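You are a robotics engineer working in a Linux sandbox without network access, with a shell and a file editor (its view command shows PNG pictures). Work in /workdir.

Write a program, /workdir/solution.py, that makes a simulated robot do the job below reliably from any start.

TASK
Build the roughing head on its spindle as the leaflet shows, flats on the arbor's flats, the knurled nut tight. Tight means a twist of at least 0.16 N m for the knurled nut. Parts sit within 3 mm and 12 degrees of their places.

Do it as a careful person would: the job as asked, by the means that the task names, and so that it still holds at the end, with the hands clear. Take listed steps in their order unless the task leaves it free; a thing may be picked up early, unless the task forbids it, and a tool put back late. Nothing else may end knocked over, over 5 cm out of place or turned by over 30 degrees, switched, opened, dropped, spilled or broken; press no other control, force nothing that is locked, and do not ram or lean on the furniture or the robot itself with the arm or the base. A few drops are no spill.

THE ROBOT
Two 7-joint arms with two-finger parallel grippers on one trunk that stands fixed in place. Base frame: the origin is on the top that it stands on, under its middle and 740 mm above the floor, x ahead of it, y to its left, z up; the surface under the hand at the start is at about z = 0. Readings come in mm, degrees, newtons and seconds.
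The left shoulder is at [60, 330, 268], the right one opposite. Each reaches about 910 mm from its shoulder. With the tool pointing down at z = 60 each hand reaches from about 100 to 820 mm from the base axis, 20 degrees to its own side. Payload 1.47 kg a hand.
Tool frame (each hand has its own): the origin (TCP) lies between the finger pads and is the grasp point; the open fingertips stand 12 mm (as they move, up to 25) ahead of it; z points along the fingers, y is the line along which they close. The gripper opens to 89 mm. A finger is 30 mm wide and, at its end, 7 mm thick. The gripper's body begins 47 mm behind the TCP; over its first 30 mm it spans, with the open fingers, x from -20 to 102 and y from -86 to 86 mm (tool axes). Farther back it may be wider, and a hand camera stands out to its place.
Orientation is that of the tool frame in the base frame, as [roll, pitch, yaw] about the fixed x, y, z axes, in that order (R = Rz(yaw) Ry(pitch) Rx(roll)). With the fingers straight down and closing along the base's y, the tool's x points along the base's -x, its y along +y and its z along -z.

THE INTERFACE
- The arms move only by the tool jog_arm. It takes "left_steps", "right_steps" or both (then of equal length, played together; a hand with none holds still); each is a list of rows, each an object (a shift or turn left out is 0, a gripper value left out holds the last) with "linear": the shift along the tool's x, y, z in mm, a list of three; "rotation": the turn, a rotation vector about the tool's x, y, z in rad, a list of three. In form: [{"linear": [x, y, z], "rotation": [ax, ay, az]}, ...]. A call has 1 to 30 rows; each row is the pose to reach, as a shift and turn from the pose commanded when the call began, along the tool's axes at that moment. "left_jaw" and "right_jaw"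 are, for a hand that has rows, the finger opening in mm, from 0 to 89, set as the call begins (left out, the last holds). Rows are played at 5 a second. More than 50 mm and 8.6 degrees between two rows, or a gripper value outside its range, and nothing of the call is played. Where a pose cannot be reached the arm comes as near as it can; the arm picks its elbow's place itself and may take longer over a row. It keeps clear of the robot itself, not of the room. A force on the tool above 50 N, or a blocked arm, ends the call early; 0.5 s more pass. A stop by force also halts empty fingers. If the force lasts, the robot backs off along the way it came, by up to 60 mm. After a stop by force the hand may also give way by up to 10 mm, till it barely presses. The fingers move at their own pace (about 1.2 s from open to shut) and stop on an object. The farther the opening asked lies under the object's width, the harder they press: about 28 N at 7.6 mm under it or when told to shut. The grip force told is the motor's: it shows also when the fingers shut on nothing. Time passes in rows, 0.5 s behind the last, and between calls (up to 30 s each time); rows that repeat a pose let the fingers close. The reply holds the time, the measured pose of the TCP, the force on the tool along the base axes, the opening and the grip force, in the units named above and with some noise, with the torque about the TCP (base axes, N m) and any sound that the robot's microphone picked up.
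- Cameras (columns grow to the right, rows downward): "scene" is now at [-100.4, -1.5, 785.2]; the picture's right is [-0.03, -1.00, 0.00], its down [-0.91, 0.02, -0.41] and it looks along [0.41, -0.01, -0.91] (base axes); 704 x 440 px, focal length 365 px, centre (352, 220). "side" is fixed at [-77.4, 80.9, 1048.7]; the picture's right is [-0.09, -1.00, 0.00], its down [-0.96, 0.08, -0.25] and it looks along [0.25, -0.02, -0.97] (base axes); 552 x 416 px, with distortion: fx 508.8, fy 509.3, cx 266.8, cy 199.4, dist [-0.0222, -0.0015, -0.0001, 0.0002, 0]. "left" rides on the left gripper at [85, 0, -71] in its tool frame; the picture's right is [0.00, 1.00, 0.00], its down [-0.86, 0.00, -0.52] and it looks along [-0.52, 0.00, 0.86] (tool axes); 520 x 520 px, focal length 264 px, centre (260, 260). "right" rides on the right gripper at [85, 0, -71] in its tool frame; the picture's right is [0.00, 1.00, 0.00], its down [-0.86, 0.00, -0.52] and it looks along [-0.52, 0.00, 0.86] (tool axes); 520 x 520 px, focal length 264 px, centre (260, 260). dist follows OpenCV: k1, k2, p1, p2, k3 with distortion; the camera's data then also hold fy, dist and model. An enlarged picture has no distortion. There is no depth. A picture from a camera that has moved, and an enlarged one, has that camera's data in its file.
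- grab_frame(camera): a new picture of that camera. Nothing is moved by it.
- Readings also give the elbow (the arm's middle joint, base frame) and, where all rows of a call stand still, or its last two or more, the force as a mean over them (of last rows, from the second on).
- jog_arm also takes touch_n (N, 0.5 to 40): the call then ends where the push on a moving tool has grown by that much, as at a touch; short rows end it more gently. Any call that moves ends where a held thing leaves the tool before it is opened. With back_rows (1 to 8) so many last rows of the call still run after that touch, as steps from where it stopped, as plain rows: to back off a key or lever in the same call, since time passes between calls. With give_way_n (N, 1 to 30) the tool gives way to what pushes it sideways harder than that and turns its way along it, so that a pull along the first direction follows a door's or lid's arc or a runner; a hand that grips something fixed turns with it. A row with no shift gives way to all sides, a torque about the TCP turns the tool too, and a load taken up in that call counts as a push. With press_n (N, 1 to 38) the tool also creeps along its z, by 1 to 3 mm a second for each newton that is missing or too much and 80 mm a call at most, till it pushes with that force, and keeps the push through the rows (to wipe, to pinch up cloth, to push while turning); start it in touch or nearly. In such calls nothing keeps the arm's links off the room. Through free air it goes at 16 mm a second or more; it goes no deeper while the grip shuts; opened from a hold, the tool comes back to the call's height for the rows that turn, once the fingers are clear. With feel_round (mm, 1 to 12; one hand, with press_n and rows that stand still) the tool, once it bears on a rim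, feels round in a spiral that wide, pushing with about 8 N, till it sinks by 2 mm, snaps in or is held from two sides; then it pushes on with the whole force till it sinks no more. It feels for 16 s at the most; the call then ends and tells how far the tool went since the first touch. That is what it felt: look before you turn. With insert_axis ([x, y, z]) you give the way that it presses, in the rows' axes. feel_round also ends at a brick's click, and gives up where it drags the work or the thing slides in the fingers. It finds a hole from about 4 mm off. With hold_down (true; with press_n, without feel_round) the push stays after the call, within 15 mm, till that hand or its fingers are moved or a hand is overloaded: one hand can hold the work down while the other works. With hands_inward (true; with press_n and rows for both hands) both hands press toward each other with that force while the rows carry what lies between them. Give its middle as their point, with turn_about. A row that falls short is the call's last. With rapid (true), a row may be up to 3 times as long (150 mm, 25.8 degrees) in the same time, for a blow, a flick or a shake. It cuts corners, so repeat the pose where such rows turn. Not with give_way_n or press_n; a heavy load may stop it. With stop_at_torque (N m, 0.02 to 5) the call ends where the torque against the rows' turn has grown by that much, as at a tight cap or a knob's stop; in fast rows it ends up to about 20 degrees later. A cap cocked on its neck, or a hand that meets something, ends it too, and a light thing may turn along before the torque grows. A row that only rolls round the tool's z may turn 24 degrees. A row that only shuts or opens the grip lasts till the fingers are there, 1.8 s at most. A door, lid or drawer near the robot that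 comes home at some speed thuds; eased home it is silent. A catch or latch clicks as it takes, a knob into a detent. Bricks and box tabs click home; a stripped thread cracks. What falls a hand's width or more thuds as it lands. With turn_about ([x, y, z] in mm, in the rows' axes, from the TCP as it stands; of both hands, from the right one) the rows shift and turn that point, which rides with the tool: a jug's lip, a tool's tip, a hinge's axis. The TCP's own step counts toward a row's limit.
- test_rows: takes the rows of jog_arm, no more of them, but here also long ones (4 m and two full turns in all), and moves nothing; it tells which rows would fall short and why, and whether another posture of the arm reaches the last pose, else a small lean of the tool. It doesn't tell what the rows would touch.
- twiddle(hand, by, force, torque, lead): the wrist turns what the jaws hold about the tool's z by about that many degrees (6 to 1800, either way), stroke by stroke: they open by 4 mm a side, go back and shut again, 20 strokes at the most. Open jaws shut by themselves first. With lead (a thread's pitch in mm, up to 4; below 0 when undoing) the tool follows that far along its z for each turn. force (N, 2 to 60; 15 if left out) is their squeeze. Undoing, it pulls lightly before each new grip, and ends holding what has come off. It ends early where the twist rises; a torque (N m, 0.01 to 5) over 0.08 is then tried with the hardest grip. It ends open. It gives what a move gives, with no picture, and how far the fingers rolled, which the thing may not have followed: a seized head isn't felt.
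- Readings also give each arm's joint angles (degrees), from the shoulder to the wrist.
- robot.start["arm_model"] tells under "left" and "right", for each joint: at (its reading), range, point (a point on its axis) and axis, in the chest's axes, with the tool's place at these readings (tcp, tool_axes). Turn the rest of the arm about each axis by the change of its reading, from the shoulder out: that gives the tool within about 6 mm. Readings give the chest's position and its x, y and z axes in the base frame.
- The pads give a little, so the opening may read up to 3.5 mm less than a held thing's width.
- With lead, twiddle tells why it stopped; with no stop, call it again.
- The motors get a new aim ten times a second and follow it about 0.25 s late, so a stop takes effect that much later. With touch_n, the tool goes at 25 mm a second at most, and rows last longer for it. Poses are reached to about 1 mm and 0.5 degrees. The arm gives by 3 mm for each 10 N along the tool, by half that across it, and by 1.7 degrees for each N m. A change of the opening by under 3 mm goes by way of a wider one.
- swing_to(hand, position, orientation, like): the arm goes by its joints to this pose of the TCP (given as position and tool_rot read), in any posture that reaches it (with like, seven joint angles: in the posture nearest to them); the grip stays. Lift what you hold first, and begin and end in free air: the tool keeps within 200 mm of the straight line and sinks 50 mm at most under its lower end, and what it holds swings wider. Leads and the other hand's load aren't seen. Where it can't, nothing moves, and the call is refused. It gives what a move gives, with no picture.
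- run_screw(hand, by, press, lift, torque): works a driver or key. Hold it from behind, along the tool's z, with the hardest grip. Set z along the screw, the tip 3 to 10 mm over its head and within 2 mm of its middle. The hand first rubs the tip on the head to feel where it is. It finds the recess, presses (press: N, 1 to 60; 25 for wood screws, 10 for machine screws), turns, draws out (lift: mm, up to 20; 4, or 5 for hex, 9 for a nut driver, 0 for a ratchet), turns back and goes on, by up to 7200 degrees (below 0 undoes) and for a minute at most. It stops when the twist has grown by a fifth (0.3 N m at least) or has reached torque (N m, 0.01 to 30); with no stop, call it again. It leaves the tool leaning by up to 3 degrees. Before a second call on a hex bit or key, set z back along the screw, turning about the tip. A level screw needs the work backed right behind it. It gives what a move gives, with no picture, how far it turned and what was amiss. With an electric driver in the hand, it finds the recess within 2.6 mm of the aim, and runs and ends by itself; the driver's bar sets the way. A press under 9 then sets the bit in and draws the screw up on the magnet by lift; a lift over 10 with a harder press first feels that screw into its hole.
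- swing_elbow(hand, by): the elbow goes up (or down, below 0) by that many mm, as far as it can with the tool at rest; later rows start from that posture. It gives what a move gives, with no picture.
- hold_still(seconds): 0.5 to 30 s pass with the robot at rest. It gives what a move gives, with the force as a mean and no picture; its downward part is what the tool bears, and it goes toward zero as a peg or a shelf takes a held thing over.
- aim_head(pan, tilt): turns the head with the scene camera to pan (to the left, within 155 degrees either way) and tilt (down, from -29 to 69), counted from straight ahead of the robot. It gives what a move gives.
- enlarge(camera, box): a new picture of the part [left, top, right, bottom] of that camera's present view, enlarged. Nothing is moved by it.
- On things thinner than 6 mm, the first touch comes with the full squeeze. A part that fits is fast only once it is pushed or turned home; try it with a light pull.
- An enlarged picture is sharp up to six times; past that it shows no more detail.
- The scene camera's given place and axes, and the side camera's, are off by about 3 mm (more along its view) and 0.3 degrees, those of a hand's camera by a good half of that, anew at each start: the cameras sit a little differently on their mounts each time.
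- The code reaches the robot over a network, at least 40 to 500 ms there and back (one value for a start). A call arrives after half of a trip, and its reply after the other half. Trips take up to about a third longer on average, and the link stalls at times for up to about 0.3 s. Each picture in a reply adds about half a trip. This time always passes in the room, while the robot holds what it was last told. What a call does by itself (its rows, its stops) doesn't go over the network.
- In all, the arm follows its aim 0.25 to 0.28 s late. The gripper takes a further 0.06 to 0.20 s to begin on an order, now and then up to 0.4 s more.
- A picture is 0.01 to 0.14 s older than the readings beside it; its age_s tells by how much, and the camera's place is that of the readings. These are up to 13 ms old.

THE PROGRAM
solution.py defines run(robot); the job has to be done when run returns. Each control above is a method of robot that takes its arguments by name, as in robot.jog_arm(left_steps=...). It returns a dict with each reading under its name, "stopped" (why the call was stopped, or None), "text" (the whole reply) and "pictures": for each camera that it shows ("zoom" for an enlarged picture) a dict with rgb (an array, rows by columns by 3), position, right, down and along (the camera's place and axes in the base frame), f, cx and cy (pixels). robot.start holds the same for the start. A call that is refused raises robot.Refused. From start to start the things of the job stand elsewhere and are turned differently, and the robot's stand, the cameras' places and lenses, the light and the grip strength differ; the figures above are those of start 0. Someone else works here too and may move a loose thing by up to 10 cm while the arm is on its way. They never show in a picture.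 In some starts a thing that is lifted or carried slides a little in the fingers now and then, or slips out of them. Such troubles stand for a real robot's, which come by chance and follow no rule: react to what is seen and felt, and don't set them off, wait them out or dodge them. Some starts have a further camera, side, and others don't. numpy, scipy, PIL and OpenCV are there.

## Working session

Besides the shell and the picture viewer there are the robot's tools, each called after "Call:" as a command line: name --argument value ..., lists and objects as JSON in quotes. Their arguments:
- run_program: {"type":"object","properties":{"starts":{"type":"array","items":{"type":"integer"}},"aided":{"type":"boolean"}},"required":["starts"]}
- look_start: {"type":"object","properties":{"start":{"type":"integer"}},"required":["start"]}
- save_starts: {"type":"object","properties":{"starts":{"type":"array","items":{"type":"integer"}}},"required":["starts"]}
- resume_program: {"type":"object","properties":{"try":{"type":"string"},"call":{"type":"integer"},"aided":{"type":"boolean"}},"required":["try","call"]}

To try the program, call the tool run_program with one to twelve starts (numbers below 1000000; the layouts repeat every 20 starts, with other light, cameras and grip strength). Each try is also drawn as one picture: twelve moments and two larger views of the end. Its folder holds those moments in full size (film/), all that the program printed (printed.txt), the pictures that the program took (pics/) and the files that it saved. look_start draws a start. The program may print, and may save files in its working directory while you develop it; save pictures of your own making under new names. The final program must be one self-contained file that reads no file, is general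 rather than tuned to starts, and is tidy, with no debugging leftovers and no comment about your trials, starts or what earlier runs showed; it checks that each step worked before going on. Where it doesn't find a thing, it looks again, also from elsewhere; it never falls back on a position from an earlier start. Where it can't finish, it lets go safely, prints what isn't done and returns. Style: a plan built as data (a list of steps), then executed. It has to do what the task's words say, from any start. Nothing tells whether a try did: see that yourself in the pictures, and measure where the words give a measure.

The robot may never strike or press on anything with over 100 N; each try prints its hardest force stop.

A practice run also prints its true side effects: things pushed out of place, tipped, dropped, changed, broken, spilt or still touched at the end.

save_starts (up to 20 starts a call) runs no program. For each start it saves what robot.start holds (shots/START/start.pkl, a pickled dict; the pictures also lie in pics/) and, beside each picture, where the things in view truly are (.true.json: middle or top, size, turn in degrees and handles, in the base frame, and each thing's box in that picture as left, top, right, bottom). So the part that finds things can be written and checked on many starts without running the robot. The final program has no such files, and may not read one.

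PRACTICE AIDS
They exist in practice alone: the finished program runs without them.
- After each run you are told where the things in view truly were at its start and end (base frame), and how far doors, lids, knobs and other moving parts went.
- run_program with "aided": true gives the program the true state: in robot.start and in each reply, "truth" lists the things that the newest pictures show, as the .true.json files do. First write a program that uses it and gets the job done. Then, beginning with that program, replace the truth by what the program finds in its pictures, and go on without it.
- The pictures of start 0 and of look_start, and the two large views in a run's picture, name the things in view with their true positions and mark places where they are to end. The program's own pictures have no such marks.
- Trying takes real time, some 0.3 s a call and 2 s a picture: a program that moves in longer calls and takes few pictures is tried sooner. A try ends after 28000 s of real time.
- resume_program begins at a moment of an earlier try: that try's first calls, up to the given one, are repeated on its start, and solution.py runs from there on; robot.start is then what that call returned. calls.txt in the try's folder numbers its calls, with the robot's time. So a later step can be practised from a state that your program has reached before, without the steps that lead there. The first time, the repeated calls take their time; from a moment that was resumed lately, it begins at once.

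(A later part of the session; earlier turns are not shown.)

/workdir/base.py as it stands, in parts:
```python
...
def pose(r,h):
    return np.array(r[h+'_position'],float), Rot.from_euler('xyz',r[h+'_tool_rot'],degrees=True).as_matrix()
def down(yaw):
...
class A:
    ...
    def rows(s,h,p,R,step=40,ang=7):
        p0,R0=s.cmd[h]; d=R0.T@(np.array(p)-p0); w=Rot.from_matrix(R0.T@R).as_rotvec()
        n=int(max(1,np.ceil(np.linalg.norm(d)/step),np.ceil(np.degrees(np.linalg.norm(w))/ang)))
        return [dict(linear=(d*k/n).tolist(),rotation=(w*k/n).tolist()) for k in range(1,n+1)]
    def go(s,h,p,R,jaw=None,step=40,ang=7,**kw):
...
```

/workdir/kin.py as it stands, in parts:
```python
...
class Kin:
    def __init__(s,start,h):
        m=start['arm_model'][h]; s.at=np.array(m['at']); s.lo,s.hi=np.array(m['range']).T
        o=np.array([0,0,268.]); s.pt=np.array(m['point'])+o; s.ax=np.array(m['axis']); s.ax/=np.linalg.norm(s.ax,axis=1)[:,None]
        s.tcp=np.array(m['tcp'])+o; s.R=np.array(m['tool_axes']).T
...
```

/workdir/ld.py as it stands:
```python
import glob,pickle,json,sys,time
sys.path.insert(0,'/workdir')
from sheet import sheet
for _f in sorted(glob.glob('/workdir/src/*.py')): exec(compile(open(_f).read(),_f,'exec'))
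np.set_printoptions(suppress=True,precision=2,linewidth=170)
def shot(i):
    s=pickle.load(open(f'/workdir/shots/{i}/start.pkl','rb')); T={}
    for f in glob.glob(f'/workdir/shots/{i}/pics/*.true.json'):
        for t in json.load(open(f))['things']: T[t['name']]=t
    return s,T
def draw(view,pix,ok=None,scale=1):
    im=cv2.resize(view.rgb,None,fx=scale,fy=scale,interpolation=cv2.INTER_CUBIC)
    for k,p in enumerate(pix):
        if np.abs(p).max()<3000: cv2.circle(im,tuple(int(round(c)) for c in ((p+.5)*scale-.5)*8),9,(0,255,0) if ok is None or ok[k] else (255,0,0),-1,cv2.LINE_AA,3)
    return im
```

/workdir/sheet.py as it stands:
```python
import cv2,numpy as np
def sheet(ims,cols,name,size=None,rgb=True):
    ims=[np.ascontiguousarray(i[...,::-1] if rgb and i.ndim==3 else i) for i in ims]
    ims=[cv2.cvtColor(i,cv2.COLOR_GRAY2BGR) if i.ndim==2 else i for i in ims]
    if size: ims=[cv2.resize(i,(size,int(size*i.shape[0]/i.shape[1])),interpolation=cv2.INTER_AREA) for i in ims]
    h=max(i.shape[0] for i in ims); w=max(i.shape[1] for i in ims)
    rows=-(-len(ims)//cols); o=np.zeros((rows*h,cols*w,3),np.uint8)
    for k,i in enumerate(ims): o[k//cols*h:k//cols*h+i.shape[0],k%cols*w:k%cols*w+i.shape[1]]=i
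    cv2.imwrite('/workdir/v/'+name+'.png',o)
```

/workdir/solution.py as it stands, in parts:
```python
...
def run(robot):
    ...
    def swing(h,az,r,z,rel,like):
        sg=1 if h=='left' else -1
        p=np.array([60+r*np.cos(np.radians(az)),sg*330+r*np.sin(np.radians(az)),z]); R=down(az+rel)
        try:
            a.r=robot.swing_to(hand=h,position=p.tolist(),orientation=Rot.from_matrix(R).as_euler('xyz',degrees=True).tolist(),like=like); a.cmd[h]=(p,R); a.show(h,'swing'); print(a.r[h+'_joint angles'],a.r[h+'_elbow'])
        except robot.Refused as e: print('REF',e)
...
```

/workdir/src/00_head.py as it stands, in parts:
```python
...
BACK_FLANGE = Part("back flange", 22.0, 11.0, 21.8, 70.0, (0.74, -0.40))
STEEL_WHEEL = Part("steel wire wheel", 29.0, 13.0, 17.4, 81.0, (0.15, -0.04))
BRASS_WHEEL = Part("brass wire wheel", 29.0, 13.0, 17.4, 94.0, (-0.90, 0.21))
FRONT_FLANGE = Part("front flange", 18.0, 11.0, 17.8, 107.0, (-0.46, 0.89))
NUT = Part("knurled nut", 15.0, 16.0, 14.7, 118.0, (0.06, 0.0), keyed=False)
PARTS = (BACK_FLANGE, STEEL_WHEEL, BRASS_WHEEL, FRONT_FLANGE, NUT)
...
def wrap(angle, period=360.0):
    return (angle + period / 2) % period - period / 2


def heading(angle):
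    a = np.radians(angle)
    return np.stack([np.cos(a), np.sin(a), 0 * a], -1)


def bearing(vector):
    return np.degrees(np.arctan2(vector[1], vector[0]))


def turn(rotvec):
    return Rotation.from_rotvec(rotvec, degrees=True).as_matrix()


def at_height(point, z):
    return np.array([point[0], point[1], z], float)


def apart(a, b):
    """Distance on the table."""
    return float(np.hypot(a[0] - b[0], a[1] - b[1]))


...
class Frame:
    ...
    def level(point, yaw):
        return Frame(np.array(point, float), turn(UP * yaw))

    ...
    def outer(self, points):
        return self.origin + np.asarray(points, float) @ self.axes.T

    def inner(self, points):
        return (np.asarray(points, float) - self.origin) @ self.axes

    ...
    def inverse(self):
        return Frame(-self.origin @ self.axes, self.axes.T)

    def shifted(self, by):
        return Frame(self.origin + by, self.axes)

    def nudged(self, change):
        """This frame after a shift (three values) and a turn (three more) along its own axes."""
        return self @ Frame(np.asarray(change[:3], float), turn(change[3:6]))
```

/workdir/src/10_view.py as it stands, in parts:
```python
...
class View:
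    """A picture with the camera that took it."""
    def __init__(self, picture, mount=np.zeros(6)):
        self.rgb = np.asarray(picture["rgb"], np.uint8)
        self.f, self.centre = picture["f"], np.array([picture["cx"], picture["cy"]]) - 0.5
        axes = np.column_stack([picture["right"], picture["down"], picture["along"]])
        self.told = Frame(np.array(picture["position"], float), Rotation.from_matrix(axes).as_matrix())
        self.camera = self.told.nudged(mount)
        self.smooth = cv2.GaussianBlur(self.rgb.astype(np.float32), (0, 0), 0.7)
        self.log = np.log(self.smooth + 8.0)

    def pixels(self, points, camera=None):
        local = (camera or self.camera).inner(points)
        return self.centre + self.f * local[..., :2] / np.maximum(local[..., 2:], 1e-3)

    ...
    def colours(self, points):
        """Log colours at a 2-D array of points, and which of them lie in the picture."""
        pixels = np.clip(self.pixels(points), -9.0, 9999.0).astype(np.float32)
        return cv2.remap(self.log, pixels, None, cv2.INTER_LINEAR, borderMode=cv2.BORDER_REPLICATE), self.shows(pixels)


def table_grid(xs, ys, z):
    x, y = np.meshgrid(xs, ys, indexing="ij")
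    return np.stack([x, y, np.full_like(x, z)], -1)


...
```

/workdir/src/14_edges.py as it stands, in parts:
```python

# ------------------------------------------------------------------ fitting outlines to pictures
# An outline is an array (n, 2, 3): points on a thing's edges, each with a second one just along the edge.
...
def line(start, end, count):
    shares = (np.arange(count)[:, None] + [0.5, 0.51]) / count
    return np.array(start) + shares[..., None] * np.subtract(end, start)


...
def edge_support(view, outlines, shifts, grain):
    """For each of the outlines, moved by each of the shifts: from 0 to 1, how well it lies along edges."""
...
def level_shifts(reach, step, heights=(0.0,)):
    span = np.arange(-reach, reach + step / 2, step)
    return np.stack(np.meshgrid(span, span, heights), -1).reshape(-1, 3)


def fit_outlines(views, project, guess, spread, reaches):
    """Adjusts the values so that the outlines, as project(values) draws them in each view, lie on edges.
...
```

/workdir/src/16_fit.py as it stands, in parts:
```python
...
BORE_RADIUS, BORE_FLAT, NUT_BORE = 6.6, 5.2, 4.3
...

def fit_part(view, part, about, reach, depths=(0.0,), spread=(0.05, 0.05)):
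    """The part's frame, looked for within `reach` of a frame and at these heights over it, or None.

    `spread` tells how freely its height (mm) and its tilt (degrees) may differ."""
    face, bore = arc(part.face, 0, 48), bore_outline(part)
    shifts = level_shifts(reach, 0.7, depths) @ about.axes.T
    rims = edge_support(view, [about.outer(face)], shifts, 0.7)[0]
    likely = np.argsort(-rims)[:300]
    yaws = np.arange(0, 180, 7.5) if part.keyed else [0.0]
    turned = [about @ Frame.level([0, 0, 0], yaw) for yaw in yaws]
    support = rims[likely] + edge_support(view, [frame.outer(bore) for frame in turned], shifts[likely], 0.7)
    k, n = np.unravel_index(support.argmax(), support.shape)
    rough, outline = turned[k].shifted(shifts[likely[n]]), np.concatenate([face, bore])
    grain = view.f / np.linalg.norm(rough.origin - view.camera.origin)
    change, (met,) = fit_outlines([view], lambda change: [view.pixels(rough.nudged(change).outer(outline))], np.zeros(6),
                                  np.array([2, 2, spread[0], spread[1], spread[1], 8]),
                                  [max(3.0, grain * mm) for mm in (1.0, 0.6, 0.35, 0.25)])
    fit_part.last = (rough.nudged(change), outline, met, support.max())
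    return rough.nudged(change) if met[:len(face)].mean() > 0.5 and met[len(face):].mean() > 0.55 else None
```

```bash
cd /workdir; sed -i 's/BORE_RADIUS, BORE_FLAT, NUT_BORE = .*/BORE_RADIUS, BORE_FLAT, NUT_BORE = 6.55, 5.1, 4.3/' src/16_fit.py; sed -i 's/STEEL_WHEEL = Part("steel wire wheel", 29.0, 13.0, 17.4/STEEL_WHEEL = Part("steel wire wheel", 29.0, 13.0, 17.55/; s/BRASS_WHEEL = Part("brass wire wheel", 29.0, 13.0, 17.4/BRASS_WHEEL = Part("brass wire wheel", 29.0, 13.0, 17.55/; s/18.0, 11.0, 17.8/18.0, 11.0, 17.75/; s/15.0, 16.0, 14.7/15.0, 16.0, 14.85/' src/00_head.py
cat > t3.py <<'E'
from ld import *
L=pickle.load(open('runs/005_start0/log.pkl','rb')); s,T=shot(0)
mount=np.array([-1.12,0.84,-1.59,0.22,-0.06,-0.15]); ims=[]
for i in (9,10,11,18,19,20,27,28):
    l=L[i]; name,tag=l['tag'].rsplit(' ',1); part=[p for p in PARTS if p.name==name][0]
    v=View(l['pic'],mount)
    F=fit_part(v,part,Frame.level(at_height(T[name]['centre'],part.height)+[3,-2,0],0),8)
    G,o,met,sup=fit_part.last; print(l['tag'],round(wrap(G.yaw-T[name]['yaw'],180),1))
    g=np.arange(-10,10,.05); P=G.outer(np.stack([*np.meshgrid(g,g),np.zeros((400,400))],-1))
    im=cv2.remap(v.rgb,v.pixels(P).astype(np.float32),None,cv2.INTER_CUBIC)
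    im=np.clip(im*(230/im.max()),0,255).astype(np.uint8)
    for p,m in zip(o[48:,0],met[48:]): cv2.circle(im,(int(p[0]*20+200),int(p[1]*20+200)),2,(0,255,0) if m else (255,0,255),-1)
    ims.append(im)
sheet(ims,4,'a')
E
python t3.py
```

```text
steel wire wheel near -0.9
steel wire wheel open -0.3
steel wire wheel shut 3.5
brass wire wheel far 3.0
brass wire wheel near 2.2
brass wire wheel open 1.8
front flange near 0.5
front flange open -1.2
```

View /workdir/v/a.png

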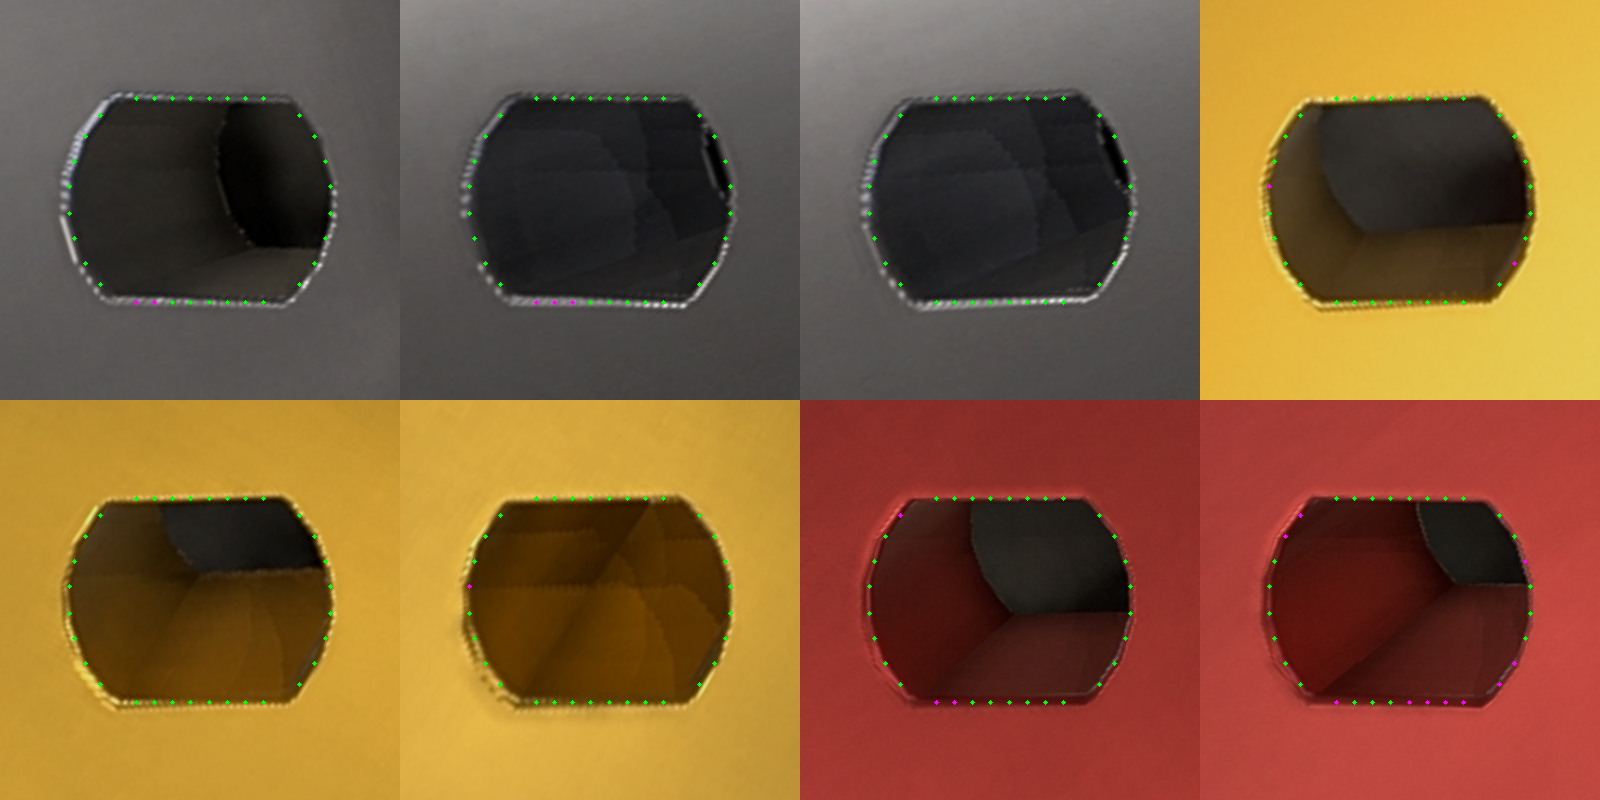

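```bash
cd /workdir; python - <<'E'
s=open('src/16_fit.py').read()
s=s.replace('''def fit_part(''','''def along_flats(view, frame):
    """The frame turned so that the bore's flats, averaged along its x, come out sharpest."""
    across = np.arange(-0.8, 0.81, 0.05)
    strips = table_grid(np.arange(-3.4, 3.41, 0.1), np.r_[across - BORE_FLAT, across + BORE_FLAT], 0.0)
    turned = [frame @ Frame.level([0, 0, 0], yaw) for yaw in np.arange(-9, 9.1, 0.25)]
    profiles = np.array([view.colours(trial.outer(strips))[0].mean(0) for trial in turned])
    sharpness = (np.diff(profiles.reshape(len(turned), 2, -1, 3), axis=2) ** 2).sum((2, 3))
    return turned[np.sqrt(sharpness).sum(1).argmax()]


def fit_part(''')
s=s.replace('''    fit_part.last = (rough.nudged(change), outline, met, support.max())
    return rough.nudged(change) if met[:len(face)].mean() > 0.5 and met[len(face):].mean() > 0.55 else None
''','''    fit_part.last = (rough.nudged(change), outline, met, support.max())  # DEV
    if met[:len(face)].mean() < 0.45 or met[len(face):].mean() < 0.55:
        return None
    return along_flats(view, rough.nudged(change)) if part.keyed else rough.nudged(change)
''')
s+='''

# ------------------------------------------------------------------ measuring the spindle

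SHOULDER, ARBOR_TIP = 117.0, 133.8      # heights where the flats end and where the thread ends


def spindle_outline(eye):
    """The spindle's edges that show from a point in its frame."""
    pieces = [arc(21.8, 56.2, 30, bearing(eye) + 100, bearing(eye) + 260), arc(11.55, 70.0, 30), arc(2.95, ARBOR_TIP, 16)]
    for side in (-1, 1):
        pieces += [line((-55, 43.9 * side, 7.8), (55, 43.9 * side, 7.8), 16),
                   line((58.95 * side, -40, 7.8), (58.95 * side, 40, 7.8), 12)]
        pieces += [arc(4.75, 9.7, 12, centre=(48.8 * side, y)) for y in (-33.85, 33.85)]
    outline = np.concatenate(pieces)
    start = outline[:, :1]
    x, y, z = np.moveaxis(start + np.linspace(0.003, 0.6, 120)[:, None] * (eye - start), -1, 0)
    hidden = (np.abs(x) < 34) & (np.abs(y) < 31) & (z < 36)
    for radius, top, above in ((21, 57, 60), (25, 60, 40), (11, 69, 69), (6.5, 132, 100)):
        hidden |= (np.hypot(x, y) < radius) & (z < top) & (start[..., 2] < above)
    return outline[~hidden.any(1)]


def fit_spindle(views, rough):
    """From views all round the bare spindle: its frame and how the camera sits on its mount, or None."""
    outlines = [spindle_outline(rough.inner(view.told.origin)) for view in views]
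    shifts, yaws = level_shifts(15, 1.0), np.arange(-12, 12.1, 1.5)
    turned = [rough @ Frame.level([0, 0, 0], yaw) for yaw in yaws]
    support = np.array([edge_support(view, [frame.outer(outline) for frame in turned], shifts, 1.0)
                        for view, outline in zip(views, outlines)])
    k = support.max(2).sum(0).argmax()
    seen = [turned[k].shifted(shift) for shift in shifts[support[:, k].argmax(1)]]
    marks = [view.pixels(frame.outer(outline[:, 0])) for view, frame, outline in zip(views, seen, outlines)]

    def project(values):
        frame = Frame.level(at_height(values, 0), values[2])
        return [view.pixels(frame.outer(outline), view.told.nudged(values[3:])) for view, outline in zip(views, outlines)]

    guess = np.r_[np.mean([frame.origin for frame in seen], 0)[:2], seen[0].yaw, np.zeros(6)]
    spread = np.array([5, 5, 3, 2, 2, 2, 0.25, 0.25, 0.25])
    guess = least_squares(lambda values: np.r_[np.concatenate([(pixels[:, 0] - mark).ravel() / 20 for pixels, mark in zip(
        project(values), marks)]), values[3:] / spread[3:]], guess, x_scale=spread).x
    values, met = fit_outlines(views, project, guess, spread, (7, 5, 4, 3, 3))
    fit_spindle.last = (values, met, project(values))  # DEV
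    if min(share.mean() for share in met) < 0.55:
        return None
    return Frame.level(at_height(values, 0), values[2]), values[3:]
'''
open('src/16_fit.py','w').write(s)
s=open('t3.py').read().replace("G,o,met,sup=fit_part.last;","G,o,met,sup=fit_part.last; G=F;").replace("(9,10,11,18,19,20,27,28)","(0,1,2,8,9,10,11,18,19,20,21,26,27,28)")
open('t3.py','w').write(s)
E
python t3.py; cat > t4.py <<'E'
from ld import *
L=pickle.load(open('runs/003_start0/log.pkl','rb'))
V=[View(l['pic']) for l in L if l['tag']=='all']
print([(l['pose'][0],round(bearing(l['pose'][1][:,0])),l['pic']['f']) for l in L if l['tag']=='all'])
for idx,r in (((0,2,4),(195,95,97)),((1,3,5),(183,108,82)),((0,1,2),(190,100,90)),((3,4,5),(190,100,90)),((0,1,2,3,4,5),(190,100,90))):
    t0=time.time(); o=fit_spindle([V[i] for i in idx],Frame.level([r[0],r[1],0],r[2])); x,m,P=fit_spindle.last
    print(x,[k.mean().round(2) for k in m],round(time.time()-t0,1))
E
python t4.py
```

```text
back flange far 1.0
back flange near 1.2
back flange open 1.1
steel wire wheel far -0.2
steel wire wheel near 1.3
steel wire wheel open 1.5
steel wire wheel shut 1.3
brass wire wheel far 1.5
brass wire wheel near 1.0
brass wire wheel open 1.1
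brass wire wheel shut 0.4
front flange far 0.1
front flange near 0.7
front flange open 0.3
[(array([189.7, 104.1, 200. ]), 180, 697.4), (array([191. , 102.7, 198.5]), -135, 693.8), (array([190.6, 102.6, 200.4]), -90, 697.4), (array([190.5, 100.6, 199.7]), -67, 697.4), (array([190.1, 103.5, 200.2]), 135, 697.4), (array([191.8, 102.9, 201.2]), 90, 700.9)]
[189.66 100.92  89.8   -0.79   0.74  -1.53   0.21  -0.16  -0.08] [np.float64(0.95), np.float64(0.99), np.float64(0.91)] 1.7
[189.76 100.85  89.82  -0.77   0.94  -1.63   0.25  -0.14  -0.07] [np.float64(0.96), np.float64(0.94), np.float64(0.99)] 1.4
[189.55 100.79  89.81  -0.48   0.79  -1.6    0.26  -0.2   -0.1 ] [np.float64(0.97), np.float64(0.97), np.float64(0.99)] 1.6
[189.75 100.99  89.8   -1.29   0.44  -1.63   0.14  -0.05  -0.  ] [np.float64(0.95), np.float64(0.9), np.float64(0.99)] 1.7
[189.73 100.91  89.88  -1.04   0.78  -1.59   0.22  -0.08  -0.11] [np.float64(0.94), np.float64(0.97), np.float64(0.98), np.float64(0.97), np.float64(0.93), np.float64(0.99)] 3.5
```

```bash
cd /workdir; cat > src/20_room.py <<'E'


# ------------------------------------------------------------------ the hand and what stands in its way

CARRY_HEIGHT = 185.0        # the TCP's height at which a held part clears the arbor
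WRIST = 247.0               # from the TCP back to the wrist
NEAREST, FARTHEST = 225.0, 750.0        # the wrist's reach from its arm's base


def fingertips(opening):
    """How far the fingertips stand ahead of the TCP."""
    return np.interp(opening, (30, 36, 44, 58, 70, 89), (25.1, 24.6, 23.8, 21.5, 18.6, 12.7))


def hand_points(opening):
    tip = fingertips(opening)
    fingers = [(x, side * (opening / 2 + out), tip - back) for side in (-1, 1) for x in (-15, 0, 15)
               for out, back in ((0, 0), (8, 0), (12, 25), (26, 45))]
    body = [(x, y, z) for x in (-38, 0, 38) for y in (-86, -43, 0, 43, 86) for z in (-47, -90)]
    camera = [(x, y, z) for x in (70, 102) for y in (-55, 0, 55) for z in (-47, -90, -125)]
    wrist = [(*60 * heading(a)[:2], z) for a in range(0, 360, 45) for z in (-170, -WRIST)]
    return np.array(fingers + body + camera + wrist, float)


def hand_pose(point, yaw, lean=0.0):
    """The tool pointing down, its x towards `yaw`, with its top leaning that way."""
    return Frame(np.array(point, float), turn(UP * yaw) @ turn([0, lean, 0]) @ np.diag([1.0, -1.0, -1.0]))


def grasp_pose(part, top, yaw, lean=0.0):
    """The tool with its fingertips just over the underside of a part whose top face's middle is given."""
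    hand, off_middle = hand_pose([0, 0, 0], yaw, lean), 0.27 * lean
    tip_height = (1.0 if part.keyed else 3.0) + (15 - off_middle) * np.sin(np.radians(lean))
    return hand.shifted(top + UP * (tip_height - part.height) - hand.outer([off_middle, 0, fingertips(2 * part.radius)]))


def drawn_back(pose, height):
    """The pose drawn back along the fingers till the TCP is at this height."""
    return pose.shifted(pose.axes[:, 2] * (height - pose.origin[2]) / pose.axes[2, 2])


@dataclass
class Block:
    frame: Frame
    half: tuple
    rounding: float = 0.0       # of its upright edges

    @staticmethod
    def post(place, radius, top):
        return Block(Frame.level(at_height(place, 0), 0), (radius, radius, top), radius)

    def distance(self, points):
        beyond = np.abs(self.frame.inner(points)) - self.half
        flat, above = beyond[..., :2] + self.rounding, beyond[..., 2]
        aside = np.linalg.norm(np.maximum(flat, 0), axis=-1) + np.minimum(flat.max(-1), 0) - self.rounding
        return np.hypot(np.maximum(aside, 0), np.maximum(above, 0)) + np.minimum(np.maximum(aside, above), 0)


def clearance(blocks, poses, opening):
    points = np.concatenate([pose.outer(hand_points(opening)) for pose in poses])
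    return min(block.distance(points).min() for block in blocks)


def spindle_blocks(spindle):
    return [Block(spindle, (60, 45, 11)), Block(spindle, (34, 31, 36)), Block.post(spindle.origin, 30, ARBOR_TIP)]


def leaflet_block(leaflet):
    length = BOARD_TOP / np.cos(np.radians(BOARD_LEAN))
    return Block(leaflet.nudged([0, 0, 0, 0, BOARD_LEAN, 0]).nudged([15, 0, length / 2, 0, 0, 0]),
                 (20, BOARD_HALF_WIDTH + 10, length / 2 + 5))


def wall_block(leaflet, spindle):
    """The bench's back wall stands behind the leaflet, square to the spindle's plate."""
    yaw = leaflet.yaw + wrap(spindle.yaw - leaflet.yaw, 90)
    return Block(Frame.level(leaflet.origin + (BOARD_DEPTH - 10 + 500) * heading(yaw), yaw), (500, 2000, 2000))


def find_bins(view, height=72.0, step=5.0):
    """Blue bins on the table: the picture is blue both at their foot and at their rim."""
    xs, ys = np.arange(-150, 800, step), np.arange(-800, 800, step)
    blue = True
    for z in (5.0, height - 10):
        colours, seen = view.colours(table_grid(xs, ys, z))
        blue = blue & seen & (colours[..., 2] - colours[..., 0] > 0.65) & (colours[..., 2] - colours[..., 1] > 0.3)
    count, labels = cv2.connectedComponents(cv2.morphologyEx(blue.astype(np.uint8), cv2.MORPH_CLOSE, np.ones((3, 3))))
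    patches = [table_grid(xs, ys, 0.0)[labels == k][:, :2].astype(np.float32) for k in range(1, count)]
    boxes = [cv2.minAreaRect(patch) for patch in patches if len(patch) * step ** 2 > 3500]
    return [Block(Frame.level(at_height(middle, 0), yaw), (size[0] / 2 + 8, size[1] / 2 + 8, height))
            for middle, size, yaw in boxes]
E
cat > src/30_arm.py <<'E'


# ------------------------------------------------------------------ an arm

class Setback(Exception):
    """Something went wrong that another try may put right."""


class Arm:
    """An arm that works with its elbow up and its wrist near the middle of its range."""

    MOST_TWIST = 150.0      # of the tool's x against the direction from the arm's base

    def __init__(self, robot, name):
        self.robot, self.name, self.reply = robot, name, robot.start
        self.side = 1 if name == "left" else -1
        self.base = at_height(np.add(robot.start["chest position"], robot.start["arm_model"][name]["point"][0]), 0)
        self.camera = View(robot.start["pictures"][name])
        self.lens = self.tool.inverse() @ self.camera.told
        self.mount = np.zeros(6)
        self.rest = None

    def reading(self, key):
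        return self.reply[f"{self.name}_{key}"]

    @property
    def tool(self):
        axes = Rotation.from_euler("xyz", self.reading("tool_rot"), degrees=True).as_matrix()
        return Frame(np.array(self.reading("position"), float), axes)

    def azimuth(self, point):
        return bearing(point - self.base)

    def twist(self, pose):
        return wrap(pose.yaw - self.azimuth(pose.origin))

    def spans(self, pose):
        return NEAREST <= apart(pose.outer([0, 0, -WRIST]), self.base) <= FARTHEST and abs(self.twist(pose)) <= self.MOST_TWIST

    def call(self, control, **arguments):
        """Works a control and tells why it stopped, if it did."""
        self.reply = getattr(self.robot, control)(**arguments)
        return self.reply["stopped"]

    def rows(self, way):
        steps = [self.tool.inverse() @ pose for pose in way]
        return {f"{self.name}_steps": [{"linear": step.origin.tolist(),
                                        "rotation": Rotation.from_matrix(step.axes).as_rotvec().tolist()} for step in steps]}

    def way(self, start, goal, stride=42.0):
        """Poses on the straight line to the goal, but round the arm's base and never through the wrist's end stop."""
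        shares = np.linspace(0, 1, 201)[:, None]

        def blend(measure):
            return (1 - shares) * measure(start) + shares * measure(goal)

        out = blend(lambda pose: pose.origin - self.base)
        nearest = min(NEAREST, apart(start.origin, self.base), apart(goal.origin, self.base))
        out[:, :2] *= np.maximum(nearest / np.hypot(out[:, :1], out[:, 1:2]), 1)
        tilts = blend(lambda pose: Rotation.from_matrix(turn(-UP * pose.yaw) @ pose.axes @ hand_pose(UP, 0).axes).as_rotvec())
        turns = Rotation.from_rotvec(UP * (bearing(out.T)[:, None] + blend(self.twist)), degrees=True) * Rotation.from_rotvec(tilts)
        effort = np.r_[0, np.cumsum(np.maximum(np.linalg.norm(np.diff(out, axis=0), axis=1) / stride,
                                               np.degrees((turns[:-1].inv() * turns[1:]).magnitude()) / 6.5) + 1e-6)]
        marks = np.searchsorted(effort, np.linspace(0, effort[-1], int(effort[-1]) + 2)[1:] - 1e-9)
        return [Frame(self.base + out[k], turns[int(k)].as_matrix() @ hand_pose(UP, 0).axes) for k in marks]

    def reaches(self, *poses):
        """Whether the arm can go through these poses in turn."""
        way = [pose for start, goal in zip((self.tool, *poses), poses) for pose in self.way(start, goal)]
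        picks = np.unique(np.linspace(0, len(way) - 1, 30).round().astype(int))
        try:
            return "fall short" not in self.robot.test_rows(**self.rows([way[k] for k in picks]))["text"]
        except self.robot.Refused:
            return False

    def follow(self, way, jaw=None, **options):
        """Goes through the poses and tells why it stopped, if it did."""
        if jaw is not None:
            options[f"{self.name}_jaw"] = float(jaw)
        for first in range(0, len(way), 24):
            rows = way[first:first + 24]
            stopped = self.call("jog_arm", **self.rows(rows), **options)
            if stopped and "left the tool" in stopped:
                raise Setback("the part slipped out of the fingers")
            if stopped:
                return stopped
            if "press_n" not in options and np.linalg.norm(self.tool.origin - rows[-1].origin) > 6:
                return "the arm fell short"
        return None

    def move(self, goal, jaw=None, stride=42.0, **options):
        stopped = self.follow(self.way(self.tool, goal, stride), jaw, **options)
        if stopped:
            raise Setback(f"the {self.name} hand didn't get to its place: {stopped}")

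    def feel_down(self, goal, force, stride):
        """Goes towards the goal till the tool meets something."""
        self.follow(self.way(self.tool, goal, stride), touch_n=force)

    def set_jaw(self, opening):
        self.follow([self.tool] * 3, opening)
        return self.reading("opening")

    def rise(self, height=CARRY_HEIGHT):
        if self.tool.origin[2] < height - 5:
            self.move(drawn_back(self.tool, height))

    def swing(self, pose):
        """Goes by the joints into the working posture, and tells whether it got there."""
        like = [-self.side * self.azimuth(pose.origin), -40, 0, 110, 0, 110, self.side * self.twist(pose)]
        angles = Rotation.from_matrix(pose.axes).as_euler("xyz", degrees=True)
        try:
            self.call("swing_to", hand=self.name, position=pose.origin.tolist(), orientation=angles.tolist(),
                      like=[float(angle) for angle in like])
        except self.robot.Refused:
            return False
        return np.linalg.norm(self.tool.origin - pose.origin) < 10

    def look(self, point=None, radius=0.0):
        """A picture from the hand's camera: the whole one, or enlarged to this radius round a point."""
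        if point is None:
            return View(self.robot.grab_frame(camera=self.name)["pictures"][self.name], self.mount)
        camera, size = (self.tool @ self.lens).nudged(self.mount), self.camera.rgb.shape[0]
        width = int(np.clip(2 * radius * self.camera.f / max(camera.inner(point)[2], 1.0), size / 6 + 1, size))
        left, top = np.clip(self.camera.pixels(point, camera) - width / 2, 0, size - width).astype(int).tolist()
        zoom = self.robot.enlarge(camera=self.name, box=[left, top, left + width, top + width])
        return View(zoom["pictures"]["zoom"], self.mount)
E
cat > t5.py <<'E'
from ld import *
ims=[]
for i in range(20,40):
    s,T=shot(i); v=View(s['pictures']['scene']); B=find_bins(v); im=v.rgb.copy()
    for b in B:
        for z in (0,70):
            P=v.pixels(b.frame.outer([[sx*b.half[0],sy*b.half[1],z] for sx,sy in((1,1),(1,-1),(-1,-1),(-1,1))])); cv2.polylines(im,[P.astype(np.int32)],True,(255,255,0),1)
    print(i,[(b.frame.origin[:2],np.round(b.half[:2])) for b in B],[round(float(b.distance(np.array([t['centre'] for n,t in T.items() if 'an' in n or 'wh' in n or 'nut' in n])).min())) for b in B],[n for n in T if n not in [p.name for p in PARTS]+['leaflet']])
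    ims.append(im)
sheet(ims,4,'a',size=440)
E
python t5.py
```

```text
20 [(array([ 510., -360.]), array([53., 78.]))] [323] []
21 [(array([ 552.5, -602.5]), array([56., 76.]))] [349] ['parts bin']
22 [(array([ 615. , -607.5]), array([56., 78.]))] [175] []
23 [(array([ 605., -560.]), array([78., 58.]))] [211] []
24 [(array([ 557.5, -565. ]), array([58., 76.]))] [258] []
25 [(array([ 615., -560.]), array([58., 78.]))] [331] []
26 [(array([ 602.5, -262.5]), array([56., 76.]))] [244] []
27 [(array([ 602.5, -552.5]), array([56., 76.]))] [264] []
28 [(array([ 597.5, -560. ]), array([58., 70.]))] [306] []
29 [(array([ 552.5, -555. ]), array([58., 70.]))] [201] ['parts bin']
30 [(array([ 255.65, -382.33]), array([59., 79.]))] [192] []
31 [(array([ 605. , -557.5]), array([56., 78.]))] [305] []
32 [(array([ 586. , -544.5]), array([60., 43.]))] [225] []
33 [(array([ 650. , -607.5]), array([78., 55.]))] [350] ['parts bin']
34 [] [] []
35 [] [] []
36 [] [] []
37 [(array([ 602.6 , -546.42]), array([78., 59.]))] [334] []
38 [(array([ 602.66, -245.52]), array([81., 60.]))] [219] []
39 [(array([ 665. , -662.5]), array([60., 78.]))] [278] []
```

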